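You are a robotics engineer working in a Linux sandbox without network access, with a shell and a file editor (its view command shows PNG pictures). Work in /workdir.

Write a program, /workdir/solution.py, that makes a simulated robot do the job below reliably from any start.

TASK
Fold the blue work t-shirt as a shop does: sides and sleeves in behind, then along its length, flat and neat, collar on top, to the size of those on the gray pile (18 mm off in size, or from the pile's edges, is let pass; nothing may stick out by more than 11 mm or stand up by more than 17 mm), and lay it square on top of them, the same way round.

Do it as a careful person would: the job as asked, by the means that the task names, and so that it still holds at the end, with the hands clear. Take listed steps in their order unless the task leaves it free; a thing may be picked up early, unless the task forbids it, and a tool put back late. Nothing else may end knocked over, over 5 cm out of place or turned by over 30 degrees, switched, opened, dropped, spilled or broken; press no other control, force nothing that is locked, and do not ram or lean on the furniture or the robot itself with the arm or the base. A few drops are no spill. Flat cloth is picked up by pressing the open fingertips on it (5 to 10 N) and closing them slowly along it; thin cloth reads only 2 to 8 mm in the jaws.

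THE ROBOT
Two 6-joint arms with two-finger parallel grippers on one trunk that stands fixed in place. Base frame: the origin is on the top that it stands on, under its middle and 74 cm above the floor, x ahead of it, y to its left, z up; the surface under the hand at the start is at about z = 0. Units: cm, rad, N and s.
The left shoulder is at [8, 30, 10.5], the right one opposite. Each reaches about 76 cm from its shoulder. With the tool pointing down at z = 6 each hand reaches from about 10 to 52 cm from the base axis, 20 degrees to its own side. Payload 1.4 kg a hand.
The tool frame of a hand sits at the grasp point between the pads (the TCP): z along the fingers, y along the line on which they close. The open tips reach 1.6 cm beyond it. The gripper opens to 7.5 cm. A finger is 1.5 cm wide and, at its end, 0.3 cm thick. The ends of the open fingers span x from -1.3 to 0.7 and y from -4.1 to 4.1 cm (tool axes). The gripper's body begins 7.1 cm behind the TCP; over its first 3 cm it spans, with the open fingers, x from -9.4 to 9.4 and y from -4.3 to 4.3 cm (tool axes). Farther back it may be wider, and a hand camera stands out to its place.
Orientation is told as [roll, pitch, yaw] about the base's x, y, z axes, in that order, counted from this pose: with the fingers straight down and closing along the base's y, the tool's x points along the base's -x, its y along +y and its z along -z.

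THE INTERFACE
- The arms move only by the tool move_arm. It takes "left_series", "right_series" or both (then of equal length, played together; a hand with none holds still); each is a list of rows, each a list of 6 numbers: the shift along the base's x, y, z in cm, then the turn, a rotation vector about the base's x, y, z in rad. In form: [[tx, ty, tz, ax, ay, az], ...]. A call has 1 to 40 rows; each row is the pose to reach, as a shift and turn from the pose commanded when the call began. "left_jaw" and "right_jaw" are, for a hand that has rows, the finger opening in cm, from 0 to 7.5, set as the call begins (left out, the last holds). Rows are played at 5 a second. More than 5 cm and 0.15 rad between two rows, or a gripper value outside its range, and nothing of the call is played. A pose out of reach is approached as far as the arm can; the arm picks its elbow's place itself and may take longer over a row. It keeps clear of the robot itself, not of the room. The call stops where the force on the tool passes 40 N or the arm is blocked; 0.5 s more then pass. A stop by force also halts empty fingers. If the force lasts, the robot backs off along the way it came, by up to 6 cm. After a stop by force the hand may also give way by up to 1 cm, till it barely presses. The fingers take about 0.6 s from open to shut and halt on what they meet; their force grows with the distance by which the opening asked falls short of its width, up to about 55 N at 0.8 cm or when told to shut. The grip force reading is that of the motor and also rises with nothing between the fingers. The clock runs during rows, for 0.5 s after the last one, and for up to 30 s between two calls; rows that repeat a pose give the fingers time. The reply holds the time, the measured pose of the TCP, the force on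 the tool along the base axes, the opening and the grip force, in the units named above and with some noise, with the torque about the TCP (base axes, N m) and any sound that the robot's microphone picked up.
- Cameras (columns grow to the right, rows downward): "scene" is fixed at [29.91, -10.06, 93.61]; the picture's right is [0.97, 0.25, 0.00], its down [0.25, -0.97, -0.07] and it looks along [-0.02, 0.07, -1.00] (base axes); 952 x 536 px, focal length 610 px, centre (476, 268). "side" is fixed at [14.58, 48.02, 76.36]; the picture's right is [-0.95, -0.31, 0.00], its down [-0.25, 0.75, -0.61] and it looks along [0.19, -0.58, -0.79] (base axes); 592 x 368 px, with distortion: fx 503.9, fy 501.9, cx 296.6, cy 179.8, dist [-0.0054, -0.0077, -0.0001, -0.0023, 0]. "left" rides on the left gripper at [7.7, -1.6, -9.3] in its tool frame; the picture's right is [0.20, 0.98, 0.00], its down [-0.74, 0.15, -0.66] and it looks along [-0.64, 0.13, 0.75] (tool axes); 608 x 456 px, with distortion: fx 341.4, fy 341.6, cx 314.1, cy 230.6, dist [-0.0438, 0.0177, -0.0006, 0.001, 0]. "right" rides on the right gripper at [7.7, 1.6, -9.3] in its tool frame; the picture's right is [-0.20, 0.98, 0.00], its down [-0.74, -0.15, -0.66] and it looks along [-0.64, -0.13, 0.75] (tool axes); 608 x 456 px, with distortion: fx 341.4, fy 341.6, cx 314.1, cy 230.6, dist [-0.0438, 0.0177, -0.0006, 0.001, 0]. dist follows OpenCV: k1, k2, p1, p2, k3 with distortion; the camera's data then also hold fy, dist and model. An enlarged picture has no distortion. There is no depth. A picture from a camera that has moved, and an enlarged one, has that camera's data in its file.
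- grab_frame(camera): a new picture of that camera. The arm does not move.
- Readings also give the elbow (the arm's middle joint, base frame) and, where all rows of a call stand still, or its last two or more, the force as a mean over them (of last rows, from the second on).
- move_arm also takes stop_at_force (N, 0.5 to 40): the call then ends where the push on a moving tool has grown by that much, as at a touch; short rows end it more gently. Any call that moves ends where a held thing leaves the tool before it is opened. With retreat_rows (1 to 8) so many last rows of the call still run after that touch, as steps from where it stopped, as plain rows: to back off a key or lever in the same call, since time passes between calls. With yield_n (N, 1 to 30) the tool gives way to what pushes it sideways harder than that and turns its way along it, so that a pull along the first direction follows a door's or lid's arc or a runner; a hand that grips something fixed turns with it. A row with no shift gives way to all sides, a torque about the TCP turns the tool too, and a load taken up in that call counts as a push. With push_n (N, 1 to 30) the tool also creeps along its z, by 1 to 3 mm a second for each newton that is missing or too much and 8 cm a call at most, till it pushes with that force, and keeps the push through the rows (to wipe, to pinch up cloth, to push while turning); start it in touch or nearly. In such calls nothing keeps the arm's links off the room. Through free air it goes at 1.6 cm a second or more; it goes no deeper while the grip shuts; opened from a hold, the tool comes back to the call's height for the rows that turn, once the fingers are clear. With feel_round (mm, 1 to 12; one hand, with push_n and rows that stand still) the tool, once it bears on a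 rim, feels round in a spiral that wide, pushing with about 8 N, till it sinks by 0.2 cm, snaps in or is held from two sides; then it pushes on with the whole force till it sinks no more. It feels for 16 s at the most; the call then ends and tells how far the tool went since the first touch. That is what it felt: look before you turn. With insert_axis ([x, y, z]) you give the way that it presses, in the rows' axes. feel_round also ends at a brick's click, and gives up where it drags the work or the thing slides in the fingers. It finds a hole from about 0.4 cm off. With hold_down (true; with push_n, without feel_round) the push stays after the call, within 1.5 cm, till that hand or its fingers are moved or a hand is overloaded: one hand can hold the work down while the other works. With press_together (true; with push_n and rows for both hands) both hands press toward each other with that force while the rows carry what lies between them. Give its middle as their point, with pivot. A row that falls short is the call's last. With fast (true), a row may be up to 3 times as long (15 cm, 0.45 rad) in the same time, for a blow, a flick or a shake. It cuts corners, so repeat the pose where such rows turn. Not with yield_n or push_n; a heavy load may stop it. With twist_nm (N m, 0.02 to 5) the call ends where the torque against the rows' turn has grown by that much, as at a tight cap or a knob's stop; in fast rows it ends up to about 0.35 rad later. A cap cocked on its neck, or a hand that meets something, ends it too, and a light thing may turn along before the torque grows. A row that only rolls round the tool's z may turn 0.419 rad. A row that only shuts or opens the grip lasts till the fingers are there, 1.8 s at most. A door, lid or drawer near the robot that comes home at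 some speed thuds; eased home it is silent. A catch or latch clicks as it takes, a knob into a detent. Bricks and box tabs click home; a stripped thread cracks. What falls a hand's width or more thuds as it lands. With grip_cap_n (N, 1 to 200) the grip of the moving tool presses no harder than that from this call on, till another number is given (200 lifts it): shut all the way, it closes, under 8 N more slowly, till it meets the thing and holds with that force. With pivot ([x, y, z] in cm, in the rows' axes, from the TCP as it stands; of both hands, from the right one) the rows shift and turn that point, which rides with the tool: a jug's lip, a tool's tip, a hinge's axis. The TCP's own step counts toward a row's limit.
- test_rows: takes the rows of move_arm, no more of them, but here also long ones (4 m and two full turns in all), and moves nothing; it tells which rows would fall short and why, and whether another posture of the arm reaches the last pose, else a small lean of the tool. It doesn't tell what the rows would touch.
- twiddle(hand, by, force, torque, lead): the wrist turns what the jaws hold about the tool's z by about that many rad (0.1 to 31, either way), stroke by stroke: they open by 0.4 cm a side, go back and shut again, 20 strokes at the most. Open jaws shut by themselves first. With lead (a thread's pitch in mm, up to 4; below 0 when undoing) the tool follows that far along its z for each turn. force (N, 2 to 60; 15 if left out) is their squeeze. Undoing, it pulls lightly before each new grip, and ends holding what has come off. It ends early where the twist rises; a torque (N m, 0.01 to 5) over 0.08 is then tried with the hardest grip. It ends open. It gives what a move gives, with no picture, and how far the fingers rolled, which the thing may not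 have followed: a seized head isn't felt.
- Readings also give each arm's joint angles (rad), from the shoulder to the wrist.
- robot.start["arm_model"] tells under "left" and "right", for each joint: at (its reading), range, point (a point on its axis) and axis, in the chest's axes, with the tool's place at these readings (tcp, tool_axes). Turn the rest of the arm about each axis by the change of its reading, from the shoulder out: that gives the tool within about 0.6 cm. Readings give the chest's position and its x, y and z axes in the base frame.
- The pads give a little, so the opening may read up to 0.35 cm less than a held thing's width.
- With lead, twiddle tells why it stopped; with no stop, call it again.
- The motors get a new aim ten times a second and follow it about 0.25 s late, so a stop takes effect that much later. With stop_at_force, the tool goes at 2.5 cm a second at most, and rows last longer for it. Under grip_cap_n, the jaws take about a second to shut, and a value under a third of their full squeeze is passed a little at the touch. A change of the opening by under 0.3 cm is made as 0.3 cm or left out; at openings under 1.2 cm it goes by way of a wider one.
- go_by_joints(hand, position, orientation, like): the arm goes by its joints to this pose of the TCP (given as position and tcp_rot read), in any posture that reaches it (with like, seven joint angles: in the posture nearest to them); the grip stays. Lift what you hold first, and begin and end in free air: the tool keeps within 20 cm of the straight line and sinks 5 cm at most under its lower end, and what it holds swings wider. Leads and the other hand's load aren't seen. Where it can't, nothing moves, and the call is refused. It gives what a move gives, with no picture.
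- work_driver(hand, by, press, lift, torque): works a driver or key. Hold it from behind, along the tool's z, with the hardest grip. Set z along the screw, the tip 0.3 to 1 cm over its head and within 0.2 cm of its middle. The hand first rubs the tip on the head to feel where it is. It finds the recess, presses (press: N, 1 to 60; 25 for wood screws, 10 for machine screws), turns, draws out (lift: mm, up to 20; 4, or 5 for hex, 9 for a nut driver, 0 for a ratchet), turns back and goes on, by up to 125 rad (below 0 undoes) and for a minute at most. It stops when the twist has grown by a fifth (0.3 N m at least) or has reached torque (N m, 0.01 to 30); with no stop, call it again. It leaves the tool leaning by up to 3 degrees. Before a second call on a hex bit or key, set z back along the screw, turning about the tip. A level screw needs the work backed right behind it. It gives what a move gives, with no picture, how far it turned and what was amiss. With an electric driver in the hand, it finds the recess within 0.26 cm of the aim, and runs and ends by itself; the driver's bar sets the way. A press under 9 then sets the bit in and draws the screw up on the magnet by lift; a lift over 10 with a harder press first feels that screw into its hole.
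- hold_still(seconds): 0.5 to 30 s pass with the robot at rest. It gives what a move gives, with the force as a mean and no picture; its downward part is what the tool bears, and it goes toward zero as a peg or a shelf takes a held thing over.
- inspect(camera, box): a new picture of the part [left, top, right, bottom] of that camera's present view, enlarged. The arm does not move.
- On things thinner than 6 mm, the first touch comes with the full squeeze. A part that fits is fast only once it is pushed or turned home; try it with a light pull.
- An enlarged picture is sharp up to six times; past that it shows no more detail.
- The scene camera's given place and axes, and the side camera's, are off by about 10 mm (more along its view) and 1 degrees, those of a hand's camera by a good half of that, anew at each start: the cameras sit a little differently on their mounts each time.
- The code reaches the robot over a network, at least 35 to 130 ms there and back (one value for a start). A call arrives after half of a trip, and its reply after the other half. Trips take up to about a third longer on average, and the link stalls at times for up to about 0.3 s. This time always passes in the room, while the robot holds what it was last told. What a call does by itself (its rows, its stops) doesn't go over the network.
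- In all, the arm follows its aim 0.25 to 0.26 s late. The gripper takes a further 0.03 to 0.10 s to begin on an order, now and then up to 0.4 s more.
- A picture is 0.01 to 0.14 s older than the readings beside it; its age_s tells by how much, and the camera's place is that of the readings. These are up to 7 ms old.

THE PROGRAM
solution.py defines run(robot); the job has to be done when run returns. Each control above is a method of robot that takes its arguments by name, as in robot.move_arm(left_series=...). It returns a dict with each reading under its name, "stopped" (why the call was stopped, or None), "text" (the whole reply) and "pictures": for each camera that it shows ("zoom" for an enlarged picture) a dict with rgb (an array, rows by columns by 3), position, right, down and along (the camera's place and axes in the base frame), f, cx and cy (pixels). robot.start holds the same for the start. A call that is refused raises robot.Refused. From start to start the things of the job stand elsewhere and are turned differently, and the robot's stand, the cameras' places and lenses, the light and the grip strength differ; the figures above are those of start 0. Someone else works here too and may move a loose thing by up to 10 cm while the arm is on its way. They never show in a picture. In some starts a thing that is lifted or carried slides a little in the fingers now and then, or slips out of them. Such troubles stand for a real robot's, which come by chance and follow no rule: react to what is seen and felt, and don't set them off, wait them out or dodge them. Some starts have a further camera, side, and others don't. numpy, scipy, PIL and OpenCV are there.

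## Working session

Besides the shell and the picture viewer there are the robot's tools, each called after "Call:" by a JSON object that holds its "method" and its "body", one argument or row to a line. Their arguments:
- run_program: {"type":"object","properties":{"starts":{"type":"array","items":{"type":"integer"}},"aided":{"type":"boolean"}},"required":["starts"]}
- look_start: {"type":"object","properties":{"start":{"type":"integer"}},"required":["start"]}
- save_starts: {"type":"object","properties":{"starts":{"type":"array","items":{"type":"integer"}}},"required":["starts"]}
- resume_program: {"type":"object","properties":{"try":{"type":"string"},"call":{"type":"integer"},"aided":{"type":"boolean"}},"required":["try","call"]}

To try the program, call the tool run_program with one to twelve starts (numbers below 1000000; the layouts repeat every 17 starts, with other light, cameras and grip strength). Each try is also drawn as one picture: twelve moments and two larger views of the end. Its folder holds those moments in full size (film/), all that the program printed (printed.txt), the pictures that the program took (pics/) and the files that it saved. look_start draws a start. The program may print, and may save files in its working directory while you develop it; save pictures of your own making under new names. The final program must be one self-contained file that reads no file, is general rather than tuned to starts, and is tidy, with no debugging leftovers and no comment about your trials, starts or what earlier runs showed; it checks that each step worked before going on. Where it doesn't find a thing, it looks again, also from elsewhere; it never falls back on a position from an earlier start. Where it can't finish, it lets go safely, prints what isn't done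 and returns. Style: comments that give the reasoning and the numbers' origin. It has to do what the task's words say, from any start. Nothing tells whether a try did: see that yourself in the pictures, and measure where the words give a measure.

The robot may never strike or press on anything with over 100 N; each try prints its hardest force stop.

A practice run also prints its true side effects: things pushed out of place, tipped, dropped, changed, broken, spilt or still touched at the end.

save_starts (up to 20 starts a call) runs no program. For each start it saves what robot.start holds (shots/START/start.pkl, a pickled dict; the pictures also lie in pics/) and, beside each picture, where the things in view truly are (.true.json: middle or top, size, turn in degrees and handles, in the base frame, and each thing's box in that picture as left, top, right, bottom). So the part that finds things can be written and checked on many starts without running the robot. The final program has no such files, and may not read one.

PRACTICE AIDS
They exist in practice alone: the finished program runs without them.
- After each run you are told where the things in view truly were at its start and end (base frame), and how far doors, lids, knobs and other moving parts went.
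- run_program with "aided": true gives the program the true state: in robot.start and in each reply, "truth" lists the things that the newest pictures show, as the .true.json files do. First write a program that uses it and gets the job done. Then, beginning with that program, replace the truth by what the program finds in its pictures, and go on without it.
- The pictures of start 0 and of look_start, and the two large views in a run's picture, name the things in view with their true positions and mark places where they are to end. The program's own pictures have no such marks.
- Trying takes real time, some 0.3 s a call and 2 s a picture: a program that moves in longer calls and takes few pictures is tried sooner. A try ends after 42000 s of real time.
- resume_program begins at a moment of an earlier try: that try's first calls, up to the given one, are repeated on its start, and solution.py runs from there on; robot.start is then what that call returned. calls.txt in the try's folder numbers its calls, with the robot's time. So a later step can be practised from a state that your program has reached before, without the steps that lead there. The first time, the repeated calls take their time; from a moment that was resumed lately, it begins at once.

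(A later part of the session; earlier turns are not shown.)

Call:
{"method": "run_program", "body": {
  "starts": [10,6,0,3,5,18,21,26,28,29,30,33],
  "aided": true
}}

```text
start 10: the program ran to its end; ended at 223 s after 139 calls; force stops 0; side effects: none; picture: runs/027_start10/film.png
truly, at the start (base frame, cm): blue work t-shirt middle [37.6, -11.6, 0.2], its own corners (two of the hem, then the upper outer ends) [[50.2, 17.5, 0.2], [14.5, 10.2, 0.3], [13.3, -29.5, 0.3], [67.0, -18.5, 0.3]], the middle of its top edge [42.1, -33.5, 0.2], 100% lying open; folded gray t-shirt middle [36.2, 38.5, 3.1], turned 68.0 degrees; folded gray t-shirt middle [35.1, 38.1, 1.0], turned 65.0 degrees
truly, at the end (base frame, cm): blue work t-shirt middle [39.3, 36.6, 5.2], its own corners (two of the hem, then the upper outer ends) [[25.1, 36.8, 4.8], [31.0, 45.0, 4.9], [32.3, 35.5, 5.4], [35.4, 41.2, 4.7]], the middle of its top edge [28.6, 40.6, 5.0], 28% lying open; white wash tub middle [7.0, -61.0, 3.5], turned 90.0 degrees; folded gray t-shirt middle [39.6, 38.0, 3.1], turned 66.0 degrees; folded gray t-shirt middle [38.5, 37.6, 1.0], turned 63.0 degrees
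Not done: laying it square on the pile (an edge of the shirt is 2.1 cm off the pile's).

start 6: the program ran to its end; ended at 211 s after 130 calls; force stops 0; side effects: none; picture: runs/027_start6/film.png
truly, at the start (base frame, cm): blue work t-shirt middle [36.0, -31.0, 0.2], its own corners (two of the hem, then the upper outer ends) [[50.5, -2.8, 0.2], [14.4, -7.8, 0.3], [10.6, -47.3, 0.3], [64.9, -39.8, 0.3]], the middle of its top edge [39.1, -53.2, 0.2], 100% lying open; folded gray t-shirt middle [37.7, 22.2, 3.1], turned 69.0 degrees; folded gray t-shirt middle [36.7, 21.9, 1.0], turned 66.0 degrees
truly, at the end (base frame, cm): blue work t-shirt middle [40.9, 19.6, 5.4], its own corners (two of the hem, then the upper outer ends) [[28.4, 19.8, 4.7], [31.7, 26.4, 5.1], [31.6, 20.5, 5.0], [37.4, 25.1, 5.6]], the middle of its top edge [30.5, 23.0, 4.8], 26% lying open; white wash tub middle [7.0, -76.0, 3.5], turned 90.0 degrees; folded gray t-shirt middle [41.0, 20.3, 3.1], turned 69.0 degrees; folded gray t-shirt middle [39.8, 19.1, 1.0], turned 77.0 degrees
Done: the folded shirt lies on the pile.

start 0: the program ran to its end; ended at 213 s after 130 calls; force stops 0; side effects: none; picture: runs/027_start0/film.png
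truly, at the start (base frame, cm): blue work t-shirt middle [35.4, -9.2, 0.2], its own corners (two of the hem, then the upper outer ends) [[45.9, 20.8, 0.2], [10.8, 10.8, 0.3], [12.5, -28.9, 0.3], [65.3, -13.8, 0.3]], the middle of its top edge [41.6, -30.7, 0.2], 100% lying open; folded gray t-shirt middle [43.9, 37.5, 3.1], turned 80.0 degrees; folded gray t-shirt middle [43.0, 37.9, 1.0], turned 78.0 degrees; white wash tub middle [7.0, -56.0, 3.5], turned 90.0 degrees
truly, at the end (base frame, cm): blue work t-shirt middle [45.0, 37.9, 5.3], its own corners (two of the hem, then the upper outer ends) [[32.4, 36.3, 5.5], [34.1, 43.2, 5.1], [37.5, 35.4, 5.5], [41.2, 43.1, 5.0]], the middle of its top edge [33.4, 38.5, 5.0], 27% lying open; white wash tub middle [7.0, -56.0, 3.5], turned 90.0 degrees; folded gray t-shirt middle [44.3, 38.3, 3.1], turned 82.0 degrees; folded gray t-shirt middle [43.3, 38.7, 1.0], turned 80.0 degrees
Done: the folded shirt lies on the pile.

start 3: the program ran to its end; ended at 227 s after 130 calls; force stops 0; side effects: none; picture: runs/027_start3/film.png
truly, at the start (base frame, cm): blue work t-shirt middle [34.2, -31.6, 0.2], its own corners (two of the hem, then the upper outer ends) [[46.8, -2.5, 0.2], [11.1, -9.9, 0.3], [9.9, -49.6, 0.3], [63.6, -38.4, 0.3]], the middle of its top edge [38.7, -53.5, 0.2], 100% lying open; folded gray t-shirt middle [42.9, 24.5, 3.1], turned 76.0 degrees; folded gray t-shirt middle [42.0, 24.6, 1.0], turned 73.0 degrees
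truly, at the end (base frame, cm): blue work t-shirt middle [45.8, 23.6, 5.2], its own corners (two of the hem, then the upper outer ends) [[33.9, 22.6, 4.9], [34.8, 27.7, 5.4], [39.2, 23.2, 5.4], [39.6, 28.6, 5.1]], the middle of its top edge [35.3, 29.6, 5.6], 28% lying open; white wash tub middle [7.0, -76.0, 3.5], turned 90.0 degrees
Done: the folded shirt lies on the pile.

start 5: the program ran to its end; ended at 214 s after 130 calls; force stops 0; side effects: none; picture: runs/027_start5/film.png
truly, at the start (base frame, cm): blue work t-shirt middle [35.9, -9.4, 0.2], its own corners (two of the hem, then the upper outer ends) [[46.1, 20.7, 0.2], [11.1, 10.5, 0.3], [13.0, -29.2, 0.2], [65.7, -13.9, 0.3]], the middle of its top edge [42.1, -30.9, 0.2], 100% lying open; folded gray t-shirt middle [41.1, 38.7, 3.1], turned 102.0 degrees; folded gray t-shirt middle [40.0, 37.4, 1.0], turned 99.0 degrees; white wash tub middle [7.0, -56.0, 3.5], turned 90.0 degrees
truly, at the end (base frame, cm): blue work t-shirt middle [42.6, 38.0, 5.3], its own corners (two of the hem, then the upper outer ends) [[32.6, 32.4, 5.0], [29.7, 41.0, 5.0], [37.3, 32.3, 5.5], [35.6, 42.1, 5.4]], the middle of its top edge [30.7, 36.4, 4.6], 27% lying open; white wash tub middle [7.0, -56.0, 3.5], turned 90.0 degrees; folded gray t-shirt middle [41.8, 38.6, 3.1], turned 99.0 degrees; folded gray t-shirt middle [40.7, 37.4, 1.0], turned 97.0 degrees
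Not done: laying it square on the pile (an edge of the shirt is 2.4 cm off the pile's).

start 18: the program ran to its end; ended at 216 s after 130 calls; force stops 0; side effects: none; picture: runs/027_start18/film.png
truly, at the start (base frame, cm): blue work t-shirt middle [33.9, -8.8, 0.2], its own corners (two of the hem, then the upper outer ends) [[42.9, 21.7, 0.2], [8.3, 10.0, 0.3], [11.9, -29.5, 0.3], [63.9, -12.0, 0.3]], the middle of its top edge [41.0, -30.0, 0.2], 100% lying open; folded gray t-shirt middle [43.7, 41.5, 3.1], turned 109.0 degrees; folded gray t-shirt middle [42.8, 40.2, 1.0], turned 106.0 degrees; white wash tub middle [7.0, -56.0, 3.5], turned 90.0 degrees
truly, at the end (base frame, cm): blue work t-shirt middle [45.6, 39.6, 5.1], its own corners (two of the hem, then the upper outer ends) [[35.9, 31.3, 4.7], [33.7, 38.7, 4.6], [40.0, 33.9, 5.3], [39.5, 40.1, 5.0]], the middle of its top edge [34.5, 35.3, 4.4], 28% lying open; white wash tub middle [7.0, -56.0, 3.5], turned 90.0 degrees; folded gray t-shirt middle [45.1, 41.1, 3.1], turned 102.0 degrees; folded gray t-shirt middle [44.1, 39.7, 1.0], turned 100.0 degrees
Not done: laying it square on the pile (an edge of the shirt is 3.5 cm off the pile's).

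start 21: the program ran to its end; ended at 207 s after 130 calls; force stops 0; side effects: none; picture: runs/027_start21/film.png
truly, at the start (base frame, cm): blue work t-shirt middle [36.7, -12.1, 0.2], its own corners (two of the hem, then the upper outer ends) [[48.0, 17.6, 0.2], [12.6, 8.6, 0.3], [13.3, -31.1, 0.3], [66.4, -17.6, 0.3]], the middle of its top edge [42.3, -33.8, 0.2], 100% lying open; folded gray t-shirt middle [45.8, 37.7, 3.1], turned 83.0 degrees; folded gray t-shirt middle [44.9, 38.1, 1.0], turned 80.0 degrees; white wash tub middle [7.0, -56.0, 3.5], turned 90.0 degrees
truly, at the end (base frame, cm): blue work t-shirt middle [48.5, 37.5, 5.3], its own corners (two of the hem, then the upper outer ends) [[37.2, 36.3, 5.3], [38.6, 41.9, 5.0], [39.5, 39.3, 5.1], [44.7, 40.8, 5.0]], the middle of its top edge [36.9, 39.0, 5.3], 28% lying open; white wash tub middle [7.0, -56.0, 3.5], turned 90.0 degrees; folded gray t-shirt middle [47.7, 37.3, 3.1], turned 83.0 degrees; folded gray t-shirt middle [46.5, 37.7, 1.0], turned 82.0 degrees
Not done: laying it square on the pile (an edge of the shirt is 1.9 cm off the pile's).

start 26: the program ran to its end; ended at 206 s after 130 calls; force stops 0; side effects: none; picture: runs/027_start26/film.png
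truly, at the start (base frame, cm): blue work t-shirt middle [34.9, -9.5, 0.2], its own corners (two of the hem, then the upper outer ends) [[44.6, 20.8, 0.2], [9.7, 9.9, 0.3], [12.4, -29.7, 0.3], [64.8, -13.4, 0.3]], the middle of its top edge [41.5, -30.9, 0.2], 100% lying open; folded gray t-shirt middle [39.1, 40.1, 3.1], turned 84.0 degrees; folded gray t-shirt middle [38.1, 40.4, 1.0], turned 81.0 degrees; white wash tub middle [7.0, -56.0, 3.5], turned 90.0 degrees
truly, at the end (base frame, cm): blue work t-shirt middle [41.6, 38.6, 5.6], its own corners (two of the hem, then the upper outer ends) [[30.5, 39.3, 5.8], [29.8, 40.5, 5.4], [38.1, 35.7, 6.5], [36.4, 41.1, 5.0]], the middle of its top edge [32.8, 40.0, 5.8], 23% lying open; white wash tub middle [7.0, -56.0, 3.5], turned 90.0 degrees; folded gray t-shirt middle [40.8, 39.4, 3.1], turned 83.0 degrees; folded gray t-shirt middle [39.5, 39.7, 1.0], turned 81.0 degrees
Not done: laying it square on the pile (an edge of the shirt is 2.0 cm off the pile's).

start 28: the program ran to its end; ended at 205 s after 130 calls; force stops 0; side effects: none; picture: runs/027_start28/film.png
truly, at the start (base frame, cm): blue work t-shirt middle [34.0, -11.0, 0.2], its own corners (two of the hem, then the upper outer ends) [[42.9, 19.5, 0.2], [8.4, 7.8, 0.3], [12.1, -31.8, 0.3], [64.0, -14.2, 0.3]], the middle of its top edge [41.2, -32.2, 0.2], 100% lying open; folded gray t-shirt middle [45.2, 38.1, 3.1], turned 90.0 degrees; folded gray t-shirt middle [44.3, 37.7, 1.0], turned 87.0 degrees; white wash tub middle [7.0, -56.0, 3.5], turned 90.0 degrees
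truly, at the end (base frame, cm): blue work t-shirt middle [48.5, 33.7, 5.1], its own corners (two of the hem, then the upper outer ends) [[37.3, 30.3, 5.0], [36.9, 39.9, 5.0], [40.0, 33.9, 4.7], [44.4, 37.4, 5.0]], the middle of its top edge [36.6, 32.7, 4.7], 28% lying open; white wash tub middle [7.0, -56.0, 3.5], turned 90.0 degrees; folded gray t-shirt middle [46.4, 35.9, 3.1], turned 88.0 degrees; folded gray t-shirt middle [44.8, 32.6, 1.0], turned 97.0 degrees
Not done: laying it square on the pile (an edge of the shirt is 2.3 cm off the pile's).

start 29: the program ran to its end; ended at 251 s after 176 calls; force stops 0; side effects: none; picture: runs/027_start29/film.png
truly, at the start (base frame, cm): blue work t-shirt middle [39.0, -6.6, 0.2], its own corners (two of the hem, then the upper outer ends) [[53.0, 21.9, 0.2], [17.0, 16.2, 0.3], [13.9, -23.4, 0.3], [68.1, -14.9, 0.3]], the middle of its top edge [42.5, -28.7, 0.2], 100% lying open; folded gray t-shirt middle [41.9, 39.7, 3.1], turned 105.0 degrees; folded gray t-shirt middle [40.8, 38.4, 1.0], turned 102.0 degrees; white wash tub middle [7.0, -56.0, 3.5], turned 90.0 degrees
truly, at the end (base frame, cm): blue work t-shirt middle [45.7, 42.0, 5.0], its own corners (two of the hem, then the upper outer ends) [[35.2, 35.9, 5.3], [34.3, 42.5, 5.1], [38.3, 40.3, 4.7], [41.1, 41.2, 4.7]], the middle of its top edge [34.8, 39.0, 5.1], 27% lying open; white wash tub middle [7.0, -56.0, 3.5], turned 90.0 degrees; folded gray t-shirt middle [41.5, 40.3, 3.1], turned 104.0 degrees; folded gray t-shirt middle [40.4, 39.1, 1.0], turned 101.0 degrees
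Not done: laying it square on the pile (an edge of the shirt is 10.9 cm off the pile's).

start 30: the program ran to its end; ended at 220 s after 130 calls; force stops 0; side effects: none; picture: runs/027_start30/film.png
truly, at the start (base frame, cm): blue work t-shirt middle [38.6, -6.2, 0.2], its own corners (two of the hem, then the upper outer ends) [[53.8, 21.6, 0.2], [17.6, 17.6, 0.3], [12.7, -21.9, 0.3], [67.3, -15.7, 0.3]], the middle of its top edge [41.1, -28.5, 0.2], 100% lying open; folded gray t-shirt middle [45.8, 36.9, 3.1], turned 83.0 degrees; folded gray t-shirt middle [44.9, 37.2, 1.0], turned 80.0 degrees; white wash tub middle [7.0, -56.0, 3.5], turned 90.0 degrees
truly, at the end (base frame, cm): blue work t-shirt middle [48.0, 37.2, 5.3], its own corners (two of the hem, then the upper outer ends) [[36.1, 35.6, 5.2], [37.0, 40.9, 5.0], [41.2, 35.4, 5.6], [42.3, 39.5, 4.9]], the middle of its top edge [37.0, 40.6, 6.1], 28% lying open; white wash tub middle [7.0, -56.0, 3.5], turned 90.0 degrees; folded gray t-shirt middle [47.3, 36.9, 3.1], turned 85.0 degrees; folded gray t-shirt middle [46.4, 37.2, 1.0], turned 82.0 degrees
Done: the folded shirt lies on the pile.

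start 33: the program ran to its end; ended at 205 s after 130 calls; force stops 0; side effects: none; picture: runs/027_start33/film.png
truly, at the start (base frame, cm): blue work t-shirt middle [37.5, -7.6, 0.2], its own corners (two of the hem, then the upper outer ends) [[52.5, 20.3, 0.2], [16.3, 16.0, 0.3], [11.8, -23.4, 0.3], [66.3, -16.9, 0.3]], the middle of its top edge [40.2, -29.8, 0.2], 100% lying open; folded gray t-shirt middle [42.9, 43.2, 3.1], turned 116.0 degrees; folded gray t-shirt middle [42.2, 42.4, 1.0], turned 113.0 degrees; white wash tub middle [7.0, -56.0, 3.5], turned 90.0 degrees
truly, at the end (base frame, cm): blue work t-shirt middle [45.0, 44.7, 5.3], its own corners (two of the hem, then the upper outer ends) [[36.8, 35.2, 5.1], [32.9, 41.7, 5.2], [41.9, 38.8, 6.2], [38.2, 44.6, 5.2]], the middle of its top edge [34.7, 39.4, 4.9], 27% lying open; white wash tub middle [7.0, -56.0, 3.5], turned 90.0 degrees; folded gray t-shirt middle [44.9, 44.2, 3.1], turned 112.0 degrees; folded gray t-shirt middle [43.2, 43.4, 1.0], turned 113.0 degrees
Not done: laying it square on the pile (an edge of the shirt is 3.1 cm off the pile's).
```

```bash
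cd /workdir; for n in 10 6 0 3 5 18 21 26 28 29 30 33; do echo "== $n $(head -1 runs/027_start$n/log.txt | grep -o "'half': ([^)]*)\|'peak': [0-9.]*" | tr '\n' ' ')"; grep "^package\|^SLID\|^ASIDE\|^DRAG\|^FOLLOW\|^JUDGE\|^BACK\|!!\|MOVED" runs/027_start$n/log.txt | cut -c1-140 | sed 's/np.float64//g; s/array//g'; done; cat dev/pk.py; cat dev/crop.py
```

```text
== 10 'half': (8.8, 9.5, 9.8) 'peak': 14.5 
package [35.8  -3.01  0.31] 25.43953905051271 [23.37 17.28]
SLID [18.37  9.89  0.63] [ 0.99 -0.01] 0.12500059561996116
ASIDE [42.19 27.28  0.63] [-0.04 -1.72] -9.085480568864329 miss [ 0.13 -2.79]
ASIDE [42.19 27.28  0.63] [-0.28 -0.19] -1.2115180475511038 miss [ 0.28 -0.41]
DRAG expected -12.8 seen [-13.06  -1.01   3.17] tail [-21.05  -1.45] 61 1.0
FOLLOW -0.10690096320655051
DRAG expected -3.6 seen [-4.   -0.17  0.21] tail [-12.   -0.2] 72 0.89
FOLLOW -0.00044756940868140305
DRAG expected -1.4 seen [-2.24 -0.67 -0.62] tail [-10.23  -0.58] 76 0.95
FOLLOW 0
DRAG expected 1.3 seen [ 0.17 -1.1  -0.3 ] tail [-7.83 -1.06] 76 0.91
JUDGE [ 0.61  2.    0.26 -1.09]
JUDGE [ 0.25  2.09  0.33 -1.07]
BACK [([3.77, 0.96]), (-1.5740702111142724)]
== 6 'half': (9.0, 9.15, 9.55) 'peak': 14.5 
package [ 34.95 -10.28   0.23] 25.66624726789184 [24.44 17.25]
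SLID [19.99 -7.8   0.68] [ 0.86 -1.08] -0.6083759882794306
ASIDE [43.5   9.84  0.68] [-0.11  0.81] 2.3033333143234453 miss [0.1  0.33]
DRAG expected -12.8 seen [-14.43  -0.64   3.34] tail [-22.42  -1.11] 93 0.8
FOLLOW 0.228336200510169
DRAG expected -3.8 seen [-5.2   0.63  0.49] tail [-13.2    0.56] 110 0.76
FOLLOW 0.4455814136246783
DRAG expected 0.0 seen [-1.74 -0.15 -0.66] tail [-9.74 -0.06] 104 0.78
FOLLOW 0
DRAG expected 2.5 seen [ 0.77 -0.52 -0.75] tail [-7.23 -0.41] 100 0.79
JUDGE [-0.25  0.75  0.9  -0.71]
JUDGE [-0.25  0.94  0.9  -0.5 ]
BACK [([ 3.87, -0.16]), (-1.5134345399691185)]
== 0 'half': (8.8, 9.5, 9.8) 'peak': 12 
package [34.72 -1.63  0.25] 24.630169694945042 [22.59 17.76]
SLID [22.13 13.27  0.62] [-0.1  -0.13] -0.7844710846986133
ASIDE [45.39 29.56  0.62] [0.66 0.09] 0.6539555944158302 miss [-0.66  0.24]
DRAG expected -13.4 seen [-13.37   0.19  -0.4 ] tail [-21.37   0.25] 69 0.99
FOLLOW -0.1772484175768696
DRAG expected -3.7 seen [-3.57 -0.03  0.87] tail [-11.57  -0.16] 85 0.99
FOLLOW -0.12957797630215495
DRAG expected -1.8 seen [-1.9  -0.23 -0.24] tail [-9.9 -0.2] 86 1.0
FOLLOW 0
DRAG expected 0.6 seen [ 0.63 -0.22 -0.34] tail [-7.37 -0.17] 86 0.99
JUDGE [-0.57  0.41  1.37 -0.1 ]
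JUDGE [-0.63  0.36  1.37 -0.13]
BACK [([-0.21,  1.  ]), (0.6831413976087694)]
== 3 'half': (9.0, 9.15, 9.55) 'peak': 17 
package [35.17 -7.02  0.27] 24.953313698519594 [23.05 18.32]
SLID [20.77  3.41  0.49] [ 0.15 -0.37] -0.8150095618356121
ASIDE [46.2  16.62  0.49] [ 0.27 -0.78] 0.07260113381100888 miss [-0.27  0.81]
DRAG expected -12.0 seen [-11.08  -0.12   2.51] tail [-19.08  -0.47] 76 1.0
FOLLOW -0.3599845114334048
DRAG expected -3.8 seen [-3.79  0.37  0.01] tail [-11.79   0.36] 92 1.0
FOLLOW 0
DRAG expected -1.6 seen [-1.63  0.18 -0.38] tail [-9.63  0.23] 81 0.99
FOLLOW 0
DRAG expected 0.4 seen [ 0.54  0.18 -0.06] tail [-7.46  0.19] 80 0.98
JUDGE [0.24 0.25 1.44 1.56]
JUDGE [0.04 0.35 1.5  1.41]
BACK [([ 1.76, -0.5 ]), (0.6893053123470261)]
== 5 'half': (9.0, 9.15, 9.55) 'peak': 14.5 
package [35.64 -1.49  0.19] 25.99222984377227 [22.12 17.32]
SLID [23.45 12.4   0.73] [-0.06 -0.15] -1.6353718043892604
ASIDE [44.79 31.2   0.73] [ 0.02 -0.31] 1.1301572656394343 miss [-0.01  0.87]
DRAG expected -12.7 seen [-13.34  -0.58  -0.12] tail [-21.34  -0.57] 77 1.0
FOLLOW -0.5771865263822971
DRAG expected -4.0 seen [-4.31 -0.27  1.62] tail [-12.3  -0.5] 84 1.0
FOLLOW -0.5286757720409643
DRAG expected -1.2 seen [-1.83 -0.59  1.25] tail [-9.83 -0.77] 83 0.96
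FOLLOW 0
DRAG expected 1.0 seen [ 0.14 -0.65  2.23] tail [-7.85 -0.96] 76 1.0
JUDGE [ 0.11  1.29  1.77 -2.35]
JUDGE [ 0.24  1.2   1.73 -2.35]
BACK [([ 1.14, -0.51]), (-3.6729171877605027)]
== 18 'half': (9.0, 9.15, 9.55) 'peak': 12 
package [35.58 -1.89  0.19] 25.52179736682755 [23.87 18.69]
SLID [26.57 17.23  0.76] [ 0.87 -0.2 ] -0.6844606217245982
ASIDE [48.06 37.25  0.76] [-0.09 -1.03] -1.6148654795188602 miss [0.07 0.23]
DRAG expected -13.7 seen [-15.22  -0.89   1.5 ] tail [-23.21  -1.11] 88 0.58
FOLLOW -1.208844991435635
DRAG expected -4.1 seen [-4.5  -0.68  2.74] tail [-12.49  -1.06] 84 0.93
FOLLOW 0
DRAG expected -1.0 seen [-1.77 -0.92  2.48] tail [-9.76 -1.27] 73 0.71
FOLLOW 0
DRAG expected 1.0 seen [-0.2  -1.04  2.02] tail [-8.2  -1.33] 74 0.62
JUDGE [ 1.07  3.52  2.23 -1.75]
JUDGE [ 1.08  3.45  2.23 -1.65]
BACK [([ 1.26, -0.42]), (-8.01468417028803)]
== 21 'half': (8.8, 9.5, 9.8) 'peak': 17 
package [33.83 -2.02  0.14] 25.160033139729364 [25.51 18.56]
SLID [25.04 14.75  0.58] [-0.02 -0.41] -3.06271155903662
ASIDE [49.14 29.93  0.58] [-0.08  0.56] 0.8618050201187294 miss [ 0.07 -0.13]
DRAG expected -11.9 seen [-10.82  -0.69  -0.85] tail [-18.82  -0.57] 72 0.96
FOLLOW -0.11630158224852316
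DRAG expected -3.7 seen [-4.17  0.02 -2.31] tail [-12.16   0.35] 91 0.92
FOLLOW 0
DRAG expected -1.3 seen [-1.78  0.1  -2.92] tail [-9.76  0.51] 88 0.86
FOLLOW 0
DRAG expected 0.9 seen [ 0.37  0.1  -3.09] tail [-7.61  0.53] 84 0.9
JUDGE [-0.23  0.65  1.8   1.96]
JUDGE [-0.37  0.79  1.9   1.91]
BACK [([1.5 , 0.08]), (2.0478525135070442)]
== 26 'half': (9.0, 9.15, 9.55) 'peak': 14.5 
package [35.92 -2.33  0.25] 25.178834939015285 [22.3  18.14]
SLID [21.4  13.07  0.7 ] [-0.44 -0.13] -0.9887287907499289
ASIDE [42.93 31.06  0.7 ] [-0.21 -0.02] 1.6423927774363252 miss [0.23 0.83]
DRAG expected -12.6 seen [-10.74  -1.     1.28] tail [-18.74  -1.18] 74 1.0
FOLLOW 0.6312377235965592
DRAG expected -3.8 seen [-4.35 -0.08  0.45] tail [-12.35  -0.14] 84 0.54
FOLLOW 0.6893638184644288
DRAG expected -1.1 seen [-2.22  0.69 -1.14] tail [-10.22   0.85] 87 0.68
FOLLOW 1.3745040859654072
DRAG expected 0.0 seen [-1.96  0.47 -0.88] tail [-9.96  0.6 ] 90 0.67
JUDGE [ 1.69  0.16 -0.28 -1.94]
JUDGE [ 1.66  0.06 -0.63 -2.01]
BACK [([ 2.86, -0.17]), (2.1801886018862846)]
== 28 'half': (8.8, 9.5, 9.8) 'peak': 14.5 
package [34.21 -2.1   0.18] 25.322661631417382 [24.86 18.49]
SLID [24.13 11.96  0.6 ] [-0.29 -0.46] -1.7708717577771023
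ASIDE [47.65 27.55  0.6 ] [-1.11  1.34] 0.8482628895857847 miss [ 1.1  -0.93]
DRAG expected -12.5 seen [-13.59  -0.97   2.85] tail [-21.58  -1.37] 78 1.0
FOLLOW 1.358302580480924
DRAG expected -5.1 seen [-6.85  0.22  2.52] tail [-14.84  -0.14] 91 0.91
FOLLOW 0
DRAG expected 1.7 seen [-1.34 -0.62 -0.84] tail [-9.34 -0.5 ] 99 0.79
FOLLOW 0
DRAG expected 3.6 seen [ 1.11 -1.12 -0.18] tail [-6.89 -1.09] 95 0.76
JUDGE [-0.28  2.29  1.51 -0.75]
JUDGE [-0.28  2.29  1.43 -0.78]
BACK [([ 2.15, -1.87]), (-1.8449694006004274)]
== 29 'half': (9.0, 9.15, 9.55) 'peak': 12 
package [33.13 -1.14  0.2 ] 25.091234437528954 [25.99 18.98]
SLID [23.16 15.17  0.78] [-0.18 -0.62] -3.856175063180775
ASIDE [43.79 34.59  0.78] [0.25 0.86] 2.0636356908359947 miss [-0.26  0.17]
DRAG expected -13.5 seen [-13.91   0.25  -1.83] tail [-21.9   0.5] 89 1.0
FOLLOW 0.6114840816282499
DRAG expected -3.8 seen [-4.55  0.21 -0.9 ] tail [-12.54   0.34] 98 0.99
FOLLOW 0
DRAG expected -0.8 seen [-1.59  0.6  -1.38] tail [-9.59  0.79] 85 1.0
FOLLOW 0
DRAG expected 1.2 seen [ 0.26  0.85 -1.41] tail [-7.73  1.05] 79 0.99
JUDGE [ -0.26   0.28 -10.88   2.26]
FOLLOW 0
DRAG expected 2.9 seen [ 2.52  0.17 -0.97] tail [-5.48  0.3 ] 73 0.74
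FOLLOW 0
DRAG expected 2.3 seen [ 2.45  0.32 -1.15] tail [-5.55  0.48] 73 0.77
FOLLOW 0
DRAG expected 2.1 seen [ 2.37  0.5  -1.28] tail [-5.63  0.68] 71 0.92
JUDGE [ -2.71  -0.14 -10.83   2.62]
FOLLOW 0
DRAG expected 5.0 seen [ 4.25 -0.14 -1.94] tail [-3.74  0.13] 69 0.74
FOLLOW 0
DRAG expected 4.4 seen [ 4.21 -0.13 -1.9 ] tail [-3.79  0.14] 69 0.74
FOLLOW 0
DRAG expected 4.3 seen [ 4.2  -0.14 -1.91] tail [-3.79  0.12] 69 0.74
JUDGE [ -4.42  -0.87 -10.76   2.47]
JUDGE [ -4.56  -0.76 -10.88   2.56]
BACK [([-0.58,  0.69]), (0.613817236719106)]
== 30 'half': (9.0, 9.15, 9.55) 'peak': 17 
package [35.54 -2.11  0.29] 25.297375562036805 [24.16 17.54]
SLID [25.11 13.89  0.59] [-0.27  0.08] -2.2797660595579425
ASIDE [48.5  29.71  0.59] [0.56 0.26] 0.17594560833208425 miss [-0.57 -0.17]
DRAG expected -12.1 seen [-10.84   0.17  -1.42] tail [-18.84   0.37] 66 0.94
FOLLOW -0.28633262962521044
DRAG expected -3.8 seen [-4.16 -0.01 -1.02] tail [-12.16   0.13] 82 0.88
FOLLOW 0
DRAG expected -1.7 seen [-2.39  0.24 -0.91] tail [-10.39   0.37] 81 0.84
FOLLOW 0
DRAG expected 1.3 seen [ 0.37  0.57 -0.77] tail [-7.63  0.67] 73 0.85
JUDGE [0.3  0.25 0.55 1.17]
JUDGE [0.22 0.33 0.41 1.27]
BACK [([1.62, 0.15]), (1.2091445888479269)]
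== 33 'half': (9.0, 9.15, 9.55) 'peak': 14.5 
package [36.29 -2.74  0.34] 25.40444317259206 [22.9  17.67]
SLID [26.   18.88  0.83] [0.3  0.07] -0.620435877563046
ASIDE [45.3  40.25  0.83] [ 0.06 -0.01] -0.13715686154453538 miss [-0.06 -0.06]
DRAG expected -12.9 seen [-13.04  -1.04   2.78] tail [-21.03  -1.42] 81 0.89
FOLLOW -0.7007246217457936
DRAG expected -3.9 seen [-4.43  0.04  1.44] tail [-12.43  -0.16] 83 0.94
FOLLOW 1.3704787962287828
DRAG expected -2.7 seen [-3.12  0.08 -0.37] tail [-11.12   0.14] 66 1.0
FOLLOW 0
DRAG expected 1.1 seen [ 0.57 -0.36  1.38] tail [-7.42 -0.56] 64 1.0
JUDGE [-0.95  1.43  3.11 -1.02]
JUDGE [-0.95  1.65  3.11 -0.98]
BACK [([1.84, 0.75]), (-0.7543813926096632)]
# pk.py RUN N... : package shape per stage, in the package's own frame
import re,sys,json,numpy as np
np.set_printoptions(suppress=True,precision=1,linewidth=200)
def unit(a): return np.array([np.cos(a),np.sin(a)])
def frame(a): return np.array([unit(a),unit(a+np.pi/2)])
def shape(t):
    C=np.array(t['corners'])[:,:2]; n=np.array(t['neck'][:2]); c=C.mean(0); f=np.arctan2(*(c-n)[::-1]); L=(C-c)@frame(f).T; M=np.sign(L)
    f+=np.arctan2((M[:,0]*L[:,1]-M[:,1]*L[:,0]).sum(),(M*L).sum()); F=frame(f); L=(C-n)@F.T; o=np.argsort(L[:,0]); sh=L[o[:2]]; fo=L[o[2:]]
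    return c,f,sh[np.argsort(-sh[:,1])],fo[np.argsort(-fo[:,1])],(np.array(t['own_corners'])[:,:2]-n)@F.T
if __name__=='__main__':
  for n in sys.argv[3:]:
    for l in open(f'/workdir/runs/{sys.argv[1]}_start{n}/log.txt'):
        m=re.match(r'  TRUTH (\w+) \d+ (.*)',l)
        if m and re.match(sys.argv[2],m[1]):
            t=json.loads(m[2]); c,f,sh,fo,O=shape(t)
            print(n,m[1],c,round(np.degrees(f)),'sh',*sh,'fold',*fo,'hem',O[1],O[0],'sl %.1f'%(O[3,1]-O[2,1]),'top',t['top_z'])
# crop.py out cols run:tag ...
exec(open('/workdir/dev/off.py').read())
def crop(run,tag,h=18,s=10):
    v=view2(run,tag,'scene')
    if v is None or not [t for t in v.truth if 'blue' in t['name']]: return np.zeros((2*h*s,2*h*s,3),np.uint8)
    t=tblue(v.truth); c=np.array(t['centre'][:2]); g=np.arange(-h,h,1/s); X,Y=np.meshgrid(-g,-g,indexing='ij'); P=np.stack([X+c[0],Y+c[1]],-1)
    q=pix(v,P.reshape(-1,2),t['centre'][2]).reshape(len(g),len(g),2).astype(np.float32); im=cv2.remap(canvas(v),q[...,0],q[...,1],cv2.INTER_CUBIC)
    cv2.putText(im,f'{run} {tag} {t["top_z"]}',(3,14),0,.5,(0,0,255),1); return im
if __name__=='__main__':
    sheet([crop(f'{r}_start{n}',t) for a in sys.argv[3:] for r,ns,ts in [a.split(':')] for n in ns.split(',') for t in ts.split(',')],int(sys.argv[2]),min(360,1800//int(sys.argv[2])),sys.argv[1])
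```

```bash
cd /workdir; ls runs/027_start10 | tr '\n' ' ' | sed 's/[a-z0-9_]*\.json //g'; cat dev/off.py; S=10,6,0,3,5,18,21,26,28,29,30,33; timeout 200 python3 dev/crop.py /tmp/c1.png 4 027:$S:e02;  timeout 200 python3 dev/crop.py /tmp/c2.png 4 027:$S:d01; python3 dev/pk.py 027 'g03|d01|e02|z01' 10 6 0 3 5 18 21 26 28 29 30 33
```

```text
a01_scene.jpg a02_scene.jpg a03_scene.jpg b01_scene.jpg b02_scene.jpg b03_scene.jpg c01_scene.jpg c02_scene.jpg c03_scene.jpg c04_scene.jpg calls.txt d01_scene.jpg d02_scene.jpg d03_left.jpg d03_scene.jpg d04_left.jpg d04_scene.jpg d05_left.jpg d05_scene.jpg d06_left.jpg d06_scene.jpg e01_scene.jpg e01_side.jpg e02_scene.jpg e02_side.jpg f00_scene.jpg f01_scene.jpg f02_left.jpg film film.png g01_scene.jpg g02_scene.jpg g03_scene.jpg log.txt p01_scene.jpg p02_scene.jpg p03_scene.jpg p04_scene.jpg p05_scene.jpg p06_scene.jpg pics printed.txt q01_left.jpg q02_scene.jpg q03_scene.jpg q04_left.jpg q05_scene.jpg q06_scene.jpg s01_scene.jpg s02_left.jpg s02_right.jpg s02_scene.jpg s03_left.jpg s03_right.jpg s03_scene.jpg solution.py z01_scene.jpg z01_side.jpg # offline harness for the perception in src/
import sys,json,glob,os,time,re,pickle
exec(''.join(open(f).read() for f in sorted(glob.glob('/workdir/src/[123]_*.py'))))
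np.set_printoptions(suppress=True,precision=2,linewidth=200)
def truth0(n): return sum([json.load(open(f))['things'] for f in sorted(glob.glob(f'/workdir/shots/{n}/pics/000_*.true.json'))],[])
def tblue(T): return [t for t in T if 'blue' in t['name']][0]
def tshirt(T):
    c=np.array(tblue(T)['own_corners'])[:,:2]; f=heading(c[0]-c[1])+np.pi/2; return np.r_[(c[0]+c[1])/2-48.15*unit(f),f]
def tpile(T):
    t=[t for t in T if 'gray' in t['name'] and t['centre'][2]>2]; return np.r_[t[0]['centre'][:2],rad(t[0]['yaw']-90)] if t else None
def mkview(p,o,cam):
    tips=[];tools=[];balls=[]
    for i,h in enumerate(HANDS):
        M=Rotation.from_euler('xyz',o[h+'_tcp_rot']); R=M.as_matrix()@DOWN; tip=np.array(o[h+'_position'])+TIP*R[:,2]; tips.append(tip); tools.append(R)
        balls.append(arm_shape(i,np.r_[tip,M.as_euler('ZXY')*[1,1,-1]],np.zeros(5))[1])
    if cam=='scene': v=View(p,balls)
    else: i=HANDS.index(cam); v=View(p,balls,i,tips[i],tools[i],o[cam+'_gripper_width'])
    v.truth=p.get('truth') or []; v.rgb=p['rgb']; v.tips=tips; return v
def view(run,tag,cam,cal=None):
    f=f'/workdir/runs/{run}/{tag}_{cam}'
    if not os.path.exists(f+'.json'): return None
    p=json.load(open(f+'.json')); p['rgb']=cv2.imread(f+'.jpg')[...,::-1]; v=mkview(p,p['read'],cam)
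    if cal is not None: v.correct(cal[1],cal[2])
    return v
def view0(n):
    o=pickle.load(open(f'/workdir/shots/{n}/start.pkl','rb')); return mkview(o['pictures']['scene'],o,'scene')
def diff(a,b): return None if a is None or b is None else np.r_[to_own(b,a[:2]),np.degrees(wrap(a[2]-b[2]))]
def pix(v,P,z):
    s=v.sights_to(np.asarray(P,float).reshape(-1,2),z); s=np.c_[np.clip(s[:,:2],-1.5,1.5),np.ones(len(s))]
    return cv2.projectPoints(s,np.zeros(3),np.zeros(3),v.lens,v.distortion)[0][:,0] if len(s) else np.zeros((0,2))
def canvas(v): return np.ascontiguousarray((255*(v.rgb[...,::-1]/255.)**.7).astype(np.uint8))
def dots(im,v,P,z,c,r=1):
    for q in pix(v,P,z): cv2.circle(im,(int(round(q[0])),int(round(q[1]))),r,c,-1)
def poly(im,v,P,z,c):
    P=np.asarray(P,float); P=np.vstack([np.linspace(a,b,6) for a,b in zip(P,np.roll(P,-1,0))]); cv2.polylines(im,[np.round(pix(v,P,z)*4).astype(np.int32)],True,c,1,cv2.LINE_AA,2)
def sheet(ims,cols,w,out='/tmp/m.png'):
    ims=[cv2.resize(i,(w,int(i.shape[0]*w/i.shape[1])),interpolation=cv2.INTER_AREA) for i in ims]; h=max(i.shape[0] for i in ims); ims=[np.pad(i,((0,h-i.shape[0]),(0,0),(0,0))) for i in ims]
    while len(ims)%cols: ims.append(0*ims[0])
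    cv2.imwrite(out,np.vstack([np.hstack(ims[i:i+cols]) for i in range(0,len(ims),cols)]))
def view2(d,tag,cam):
    f=f'{d}/{tag}_{cam}' if d.startswith('/') else f'/workdir/runs/{d}/{tag}_{cam}'
    if not os.path.exists(f+'.json'): return None
    p=json.load(open(f+'.json')); p['rgb']=cv2.imread(f+'.jpg')[...,::-1]; v=mkview(p,p['read'],'scene' if cam=='side' else cam); v.name=f.split('/')[-2][4:]+' '+tag
    return v if cam=='side' else v.correct(np.array(p['mounts']),np.array(p['slack']))
10 g03 [36.6 -2.6] 19 sh [ 1.2 12.2] [  1.3 -10.2] fold [23.2 10.1] [22.7 -7.6] hem [3.1 7.5] [ 0.1 -4.7] sl 6.3 top 3.6
10 d01 [19.6 10.8] 37 sh [ 1.3 12.2] [  1.5 -10.1] fold [23.4 10.2] [22.9 -7.7] hem [3.2 7.5] [ 0.1 -4.8] sl 6.4 top 3.6
10 e02 [42.6 27.2] 32 sh [ 0.9 12.5] [-0.  -8.9] fold [22.5 10.5] [23.  -6.6] hem [-0.   4.9] [-1.3 -5. ] sl 6.5 top 7.1
10 z01 [39.8 36.7] -28 sh [ 0.9 12.4] [ 0.1 -8.8] fold [22.6 10.5] [23.2 -6.7] hem [0. 5.] [-1.3 -5. ] sl 6.5 top 7.1
6 g03 [35.9 -8.6] 14 sh [ 2.  13.1] [ 2.  -9.9] fold [22.   9.8] [23.2 -7.8] hem [3.3 4.2] [ 0.9 -4.7] sl 5.4 top 4.0
6 d01 [21.6 -6.2] 39 sh [ 2.  13.1] [ 2.  -9.9] fold [22.1  9.8] [23.2 -7.8] hem [3.2 4.2] [ 1.  -4.8] sl 5.9 top 3.8
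6 e02 [44.1 11.1] 42 sh [ 0.7 12. ] [  0.5 -10.2] fold [21.2  9.1] [22.3 -8.2] hem [-0.1  3.6] [-0.9 -3.8] sl 6.4 top 8.6
6 z01 [41.2 19.6] -21 sh [ 0.6 12.1] [ 0.6 -9.9] fold [21.2  9.2] [22.4 -8.2] hem [-0.1  3.6] [-0.8 -3.7] sl 6.4 top 8.4
0 g03 [36.1 -2.2] 13 sh [ 1.2 11.8] [ 1.1 -9.5] fold [23.  10.1] [23.1 -7.8] hem [1.  5.6] [-0.1 -2.8] sl 8.2 top 3.4
0 d01 [23.5 12.9] 33 sh [ 1.2 11.8] [ 1.2 -9.4] fold [23.  10.1] [23.1 -7.8] hem [1.1 5.4] [-0.1 -2.9] sl 8.1 top 3.2
0 e02 [47.5 29.7] 37 sh [ 0.7 11.2] [ 0.6 -9.8] fold [22.7  9.4] [23.1 -8.2] hem [0.2 4.7] [-0.7 -2.3] sl 8.0 top 7.4
0 z01 [45.2 37.8] -7 sh [ 0.7 11.3] [ 0.5 -9.7] fold [22.8  9.4] [23.2 -8.2] hem [0.1 4.7] [-0.7 -2.3] sl 8.1 top 7.4
3 g03 [36.  -7.1] 15 sh [1.1 9.2] [  1.  -12.5] fold [21.8  7.2] [ 22.4 -11. ] hem [2.7 1.6] [ 1.9 -5.7] sl 5.8 top 3.9
3 d01 [22.   3.2] 25 sh [1.1 9.3] [  1.4 -12.4] fold [22.6  7. ] [ 22.8 -10.6] hem [2.7 1.7] [ 2.3 -5.7] sl 5.7 top 3.8
3 e02 [48.2 16.9] 24 sh [1.4 9. ] [  1.6 -13.4] fold [23.   6.4] [ 23. -11.] hem [ 0.1 -2.1] [ 0.8 -7.2] sl 5.2 top 7.5
3 z01 [46.5 23.9] -18 sh [1.9 9.6] [  1.7 -13.2] fold [22.9  6.8] [ 23.3 -10.7] hem [ 0.1 -2. ] [ 0.9 -7.1] sl 5.2 top 7.4
5 g03 [36.2 -1.7] 12 sh [ 1. 10.] [  1.5 -11.3] fold [22.4  7.4] [23.1 -9.9] hem [1.4 4.6] [ 3.4 -4.4] sl 10.0 top 4.0
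5 d01 [23.8 12.4] 41 sh [ 1. 10.] [  1.5 -11.2] fold [22.6  7.4] [23.1 -9.8] hem [1.5 4.6] [ 3.2 -4.5] sl 9.8 top 4.1
5 e02 [46.3 31.2] 47 sh [ 1.4 10. ] [  1.9 -11.9] fold [22.8  7.1] [ 23.5 -10.2] hem [-0.1  4.6] [ 0.9 -4.3] sl 10.0 top 7.3
5 z01 [43.  38.1] 12 sh [ 1.3 10. ] [  1.6 -10.9] fold [22.8  7.5] [23.7 -9.7] hem [-0.1  4.7] [ 1.1 -4.3] sl 9.9 top 7.3
18 g03 [36.6 -1.9] 13 sh [ 1.3 11.7] [  1.8 -11.1] fold [22.5  9.1] [22.7 -9.3] hem [1.3 3.6] [ 1.1 -5.3] sl 5.6 top 3.7
18 d01 [27.5 18.1] 44 sh [ 1.4 11.6] [  2.  -11.1] fold [22.8  9.1] [22.9 -9.4] hem [1.4 3.5] [ 1.1 -5.3] sl 5.7 top 3.8
18 e02 [48.6 35.8] 50 sh [ 0.6 11.7] [ 0.5 -9.3] fold [22. 10.] [23.2 -8.7] hem [0.1 3.2] [-0.1 -4.3] sl 6.1 top 7.1
18 z01 [46. 40.] 19 sh [ 0.9 11.9] [ 2.3 -9.8] fold [23.1  9.5] [23.3 -8.9] hem [0.3 3.5] [ 0.  -4.2] sl 6.0 top 7.0
21 g03 [35.4 -1.7] 9 sh [ 1.  13.9] [  1.8 -10.6] fold [21.9 10.2] [21.8 -7.7] hem [0.8 5. ] [ 3.3 -1.4] sl 1.7 top 4.4
21 d01 [26.7 15.2] 30 sh [ 1.  13.1] [  1.7 -10.5] fold [22.5  9.5] [22.4 -7.5] hem [0.8 5.1] [ 3.3 -1.6] sl 1.6 top 4.4
21 e02 [50.9 31.5] 29 sh [ 1.6 12.9] [  2.2 -11.4] fold [22.4  9.3] [22.5 -8.6] hem [1.2 3.2] [ 0.8 -2.6] sl 2.5 top 7.7
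21 z01 [49.  37.4] -10 sh [ 1.6 13. ] [  2.3 -11.4] fold [22.3  9.4] [22.5 -8.7] hem [1.2 3.2] [ 0.8 -2.6] sl 2.4 top 7.6
26 g03 [36.8 -2. ] 14 sh [ 1.2 10.1] [  1.8 -11.2] fold [22.9  8.8] [22.3 -9.8] hem [0.4 5.1] [-0.  -4.2] sl 7.8 top 3.4
26 d01 [22.1 13.6] 39 sh [ 1.1 10.2] [  1.8 -11.1] fold [23.   8.9] [22.2 -9.8] hem [0.3 5.2] [-0.1 -4.2] sl 7.9 top 3.3
26 e02 [43.9 30.8] 49 sh [-2.9  7.1] [ -4.1 -10.3] fold [17.2  6.8] [ 18.9 -10.7] hem [-3.   0.6] [-2.4 -0.6] sl 5.5 top 8.7
26 z01 [40.2 38.6] 2 sh [-2.9  7.1] [ -4.  -10.3] fold [17.3  6.9] [ 19.  -10.6] hem [-3.   0.6] [-2.3 -0.6] sl 5.5 top 8.7
28 g03 [35.5 -0.6] 9 sh [ 1.6 14.1] [ 1.2 -9.3] fold [22.1 11.3] [23.  -6.9] hem [1.  7.5] [ 2.5 -2.7] sl 3.3 top 3.9
28 d01 [25.3 13.2] 33 sh [ 2.  13.9] [  1.8 -10. ] fold [22.5 10.9] [23.2 -7.5] hem [1.  7.4] [ 2.6 -2.8] sl 3.5 top 3.9
28 e02 [50.  29.7] 36 sh [ 1.9 14. ] [ 2.  -9.6] fold [22.3 10.4] [23.7 -7.5] hem [-0.1  7.3] [ 0.7 -2.2] sl 3.7 top 7.0
28 z01 [49.1 34. ] -2 sh [ 1.9 14. ] [ 1.8 -9.8] fold [22.4 10.6] [23.6 -7.6] hem [-0.   7.2] [ 0.8 -2.4] sl 3.7 top 6.9
29 g03 [34.6 -1.3] 12 sh [ 1.5 13. ] [  2.4 -11.4] fold [22.1 10.2] [21.9 -9.2] hem [1.2 4.7] [ 1.6 -4.1] sl -0.8 top 4.5
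29 d01 [25.2 15.4] 41 sh [ 1.7 12.9] [  2.7 -11.5] fold [22.6 10.2] [22.2 -9.4] hem [1.2 4.8] [ 1.6 -4.2] sl -0.7 top 4.5
29 e02 [45.2 36.7] 43 sh [ 1.  13.6] [  1.6 -10.3] fold [22.7 10.5] [22.8 -7.9] hem [0.7 3.7] [ 0.8 -3.4] sl 0.2 top 8.2
29 z01 [45.5 42.2] 9 sh [ 1.  13.4] [  0.6 -10. ] fold [20.6 10.6] [22.1 -8.1] hem [0.1 3.5] [-0.1 -3.1] sl 0.4 top 7.6
30 g03 [36.1 -2.1] 17 sh [0.7 9.3] [  0.8 -12.3] fold [22.2  7.4] [ 22.  -10.3] hem [1. 2.] [ 0.8 -5.7] sl 4.1 top 4.0
30 d01 [25.8 14.1] 32 sh [0.8 9.4] [  0.9 -12.2] fold [22.3  7.3] [ 22.2 -10.1] hem [1.1 1.9] [ 0.8 -5.7] sl 4.2 top 3.9
30 e02 [50.5 30.8] 31 sh [1.4 9.7] [  1.3 -13.1] fold [22.4  7.3] [ 22.3 -10.6] hem [-0.1  0.4] [-0.2 -5. ] sl 4.2 top 7.5
30 z01 [48.5 37.1] -8 sh [1.3 9.6] [  1.3 -13.2] fold [22.5  7.2] [ 22.4 -10.7] hem [-0.   0.3] [-0.2 -5.1] sl 4.2 top 7.4
33 g03 [37.1 -3.2] 21 sh [0.7 9.5] [  1.1 -11.3] fold [22.6  8.3] [ 22.1 -10.1] hem [2.3 5. ] [-0.  -6.3] sl 7.0 top 3.6
33 d01 [26.8 19.1] 49 sh [0.7 9.4] [  1.3 -11.4] fold [23.   8.1] [ 22.4 -10.1] hem [2.3 4.9] [ 0.2 -6.5] sl 7.1 top 3.5
33 e02 [47.5 41.2] 52 sh [0.2 8.9] [  0.  -11.2] fold [22.8  8.2] [22.4 -9.9] hem [-0.3  2.9] [-0.5 -4.6] sl 6.8 top 8.5
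33 z01 [44.9 44.5] 32 sh [0.2 8.9] [  0. -11.] fold [22.7  8.3] [22.4 -9.9] hem [-0.3  2.9] [-0.4 -4.7] sl 6.9 top 8.5
```

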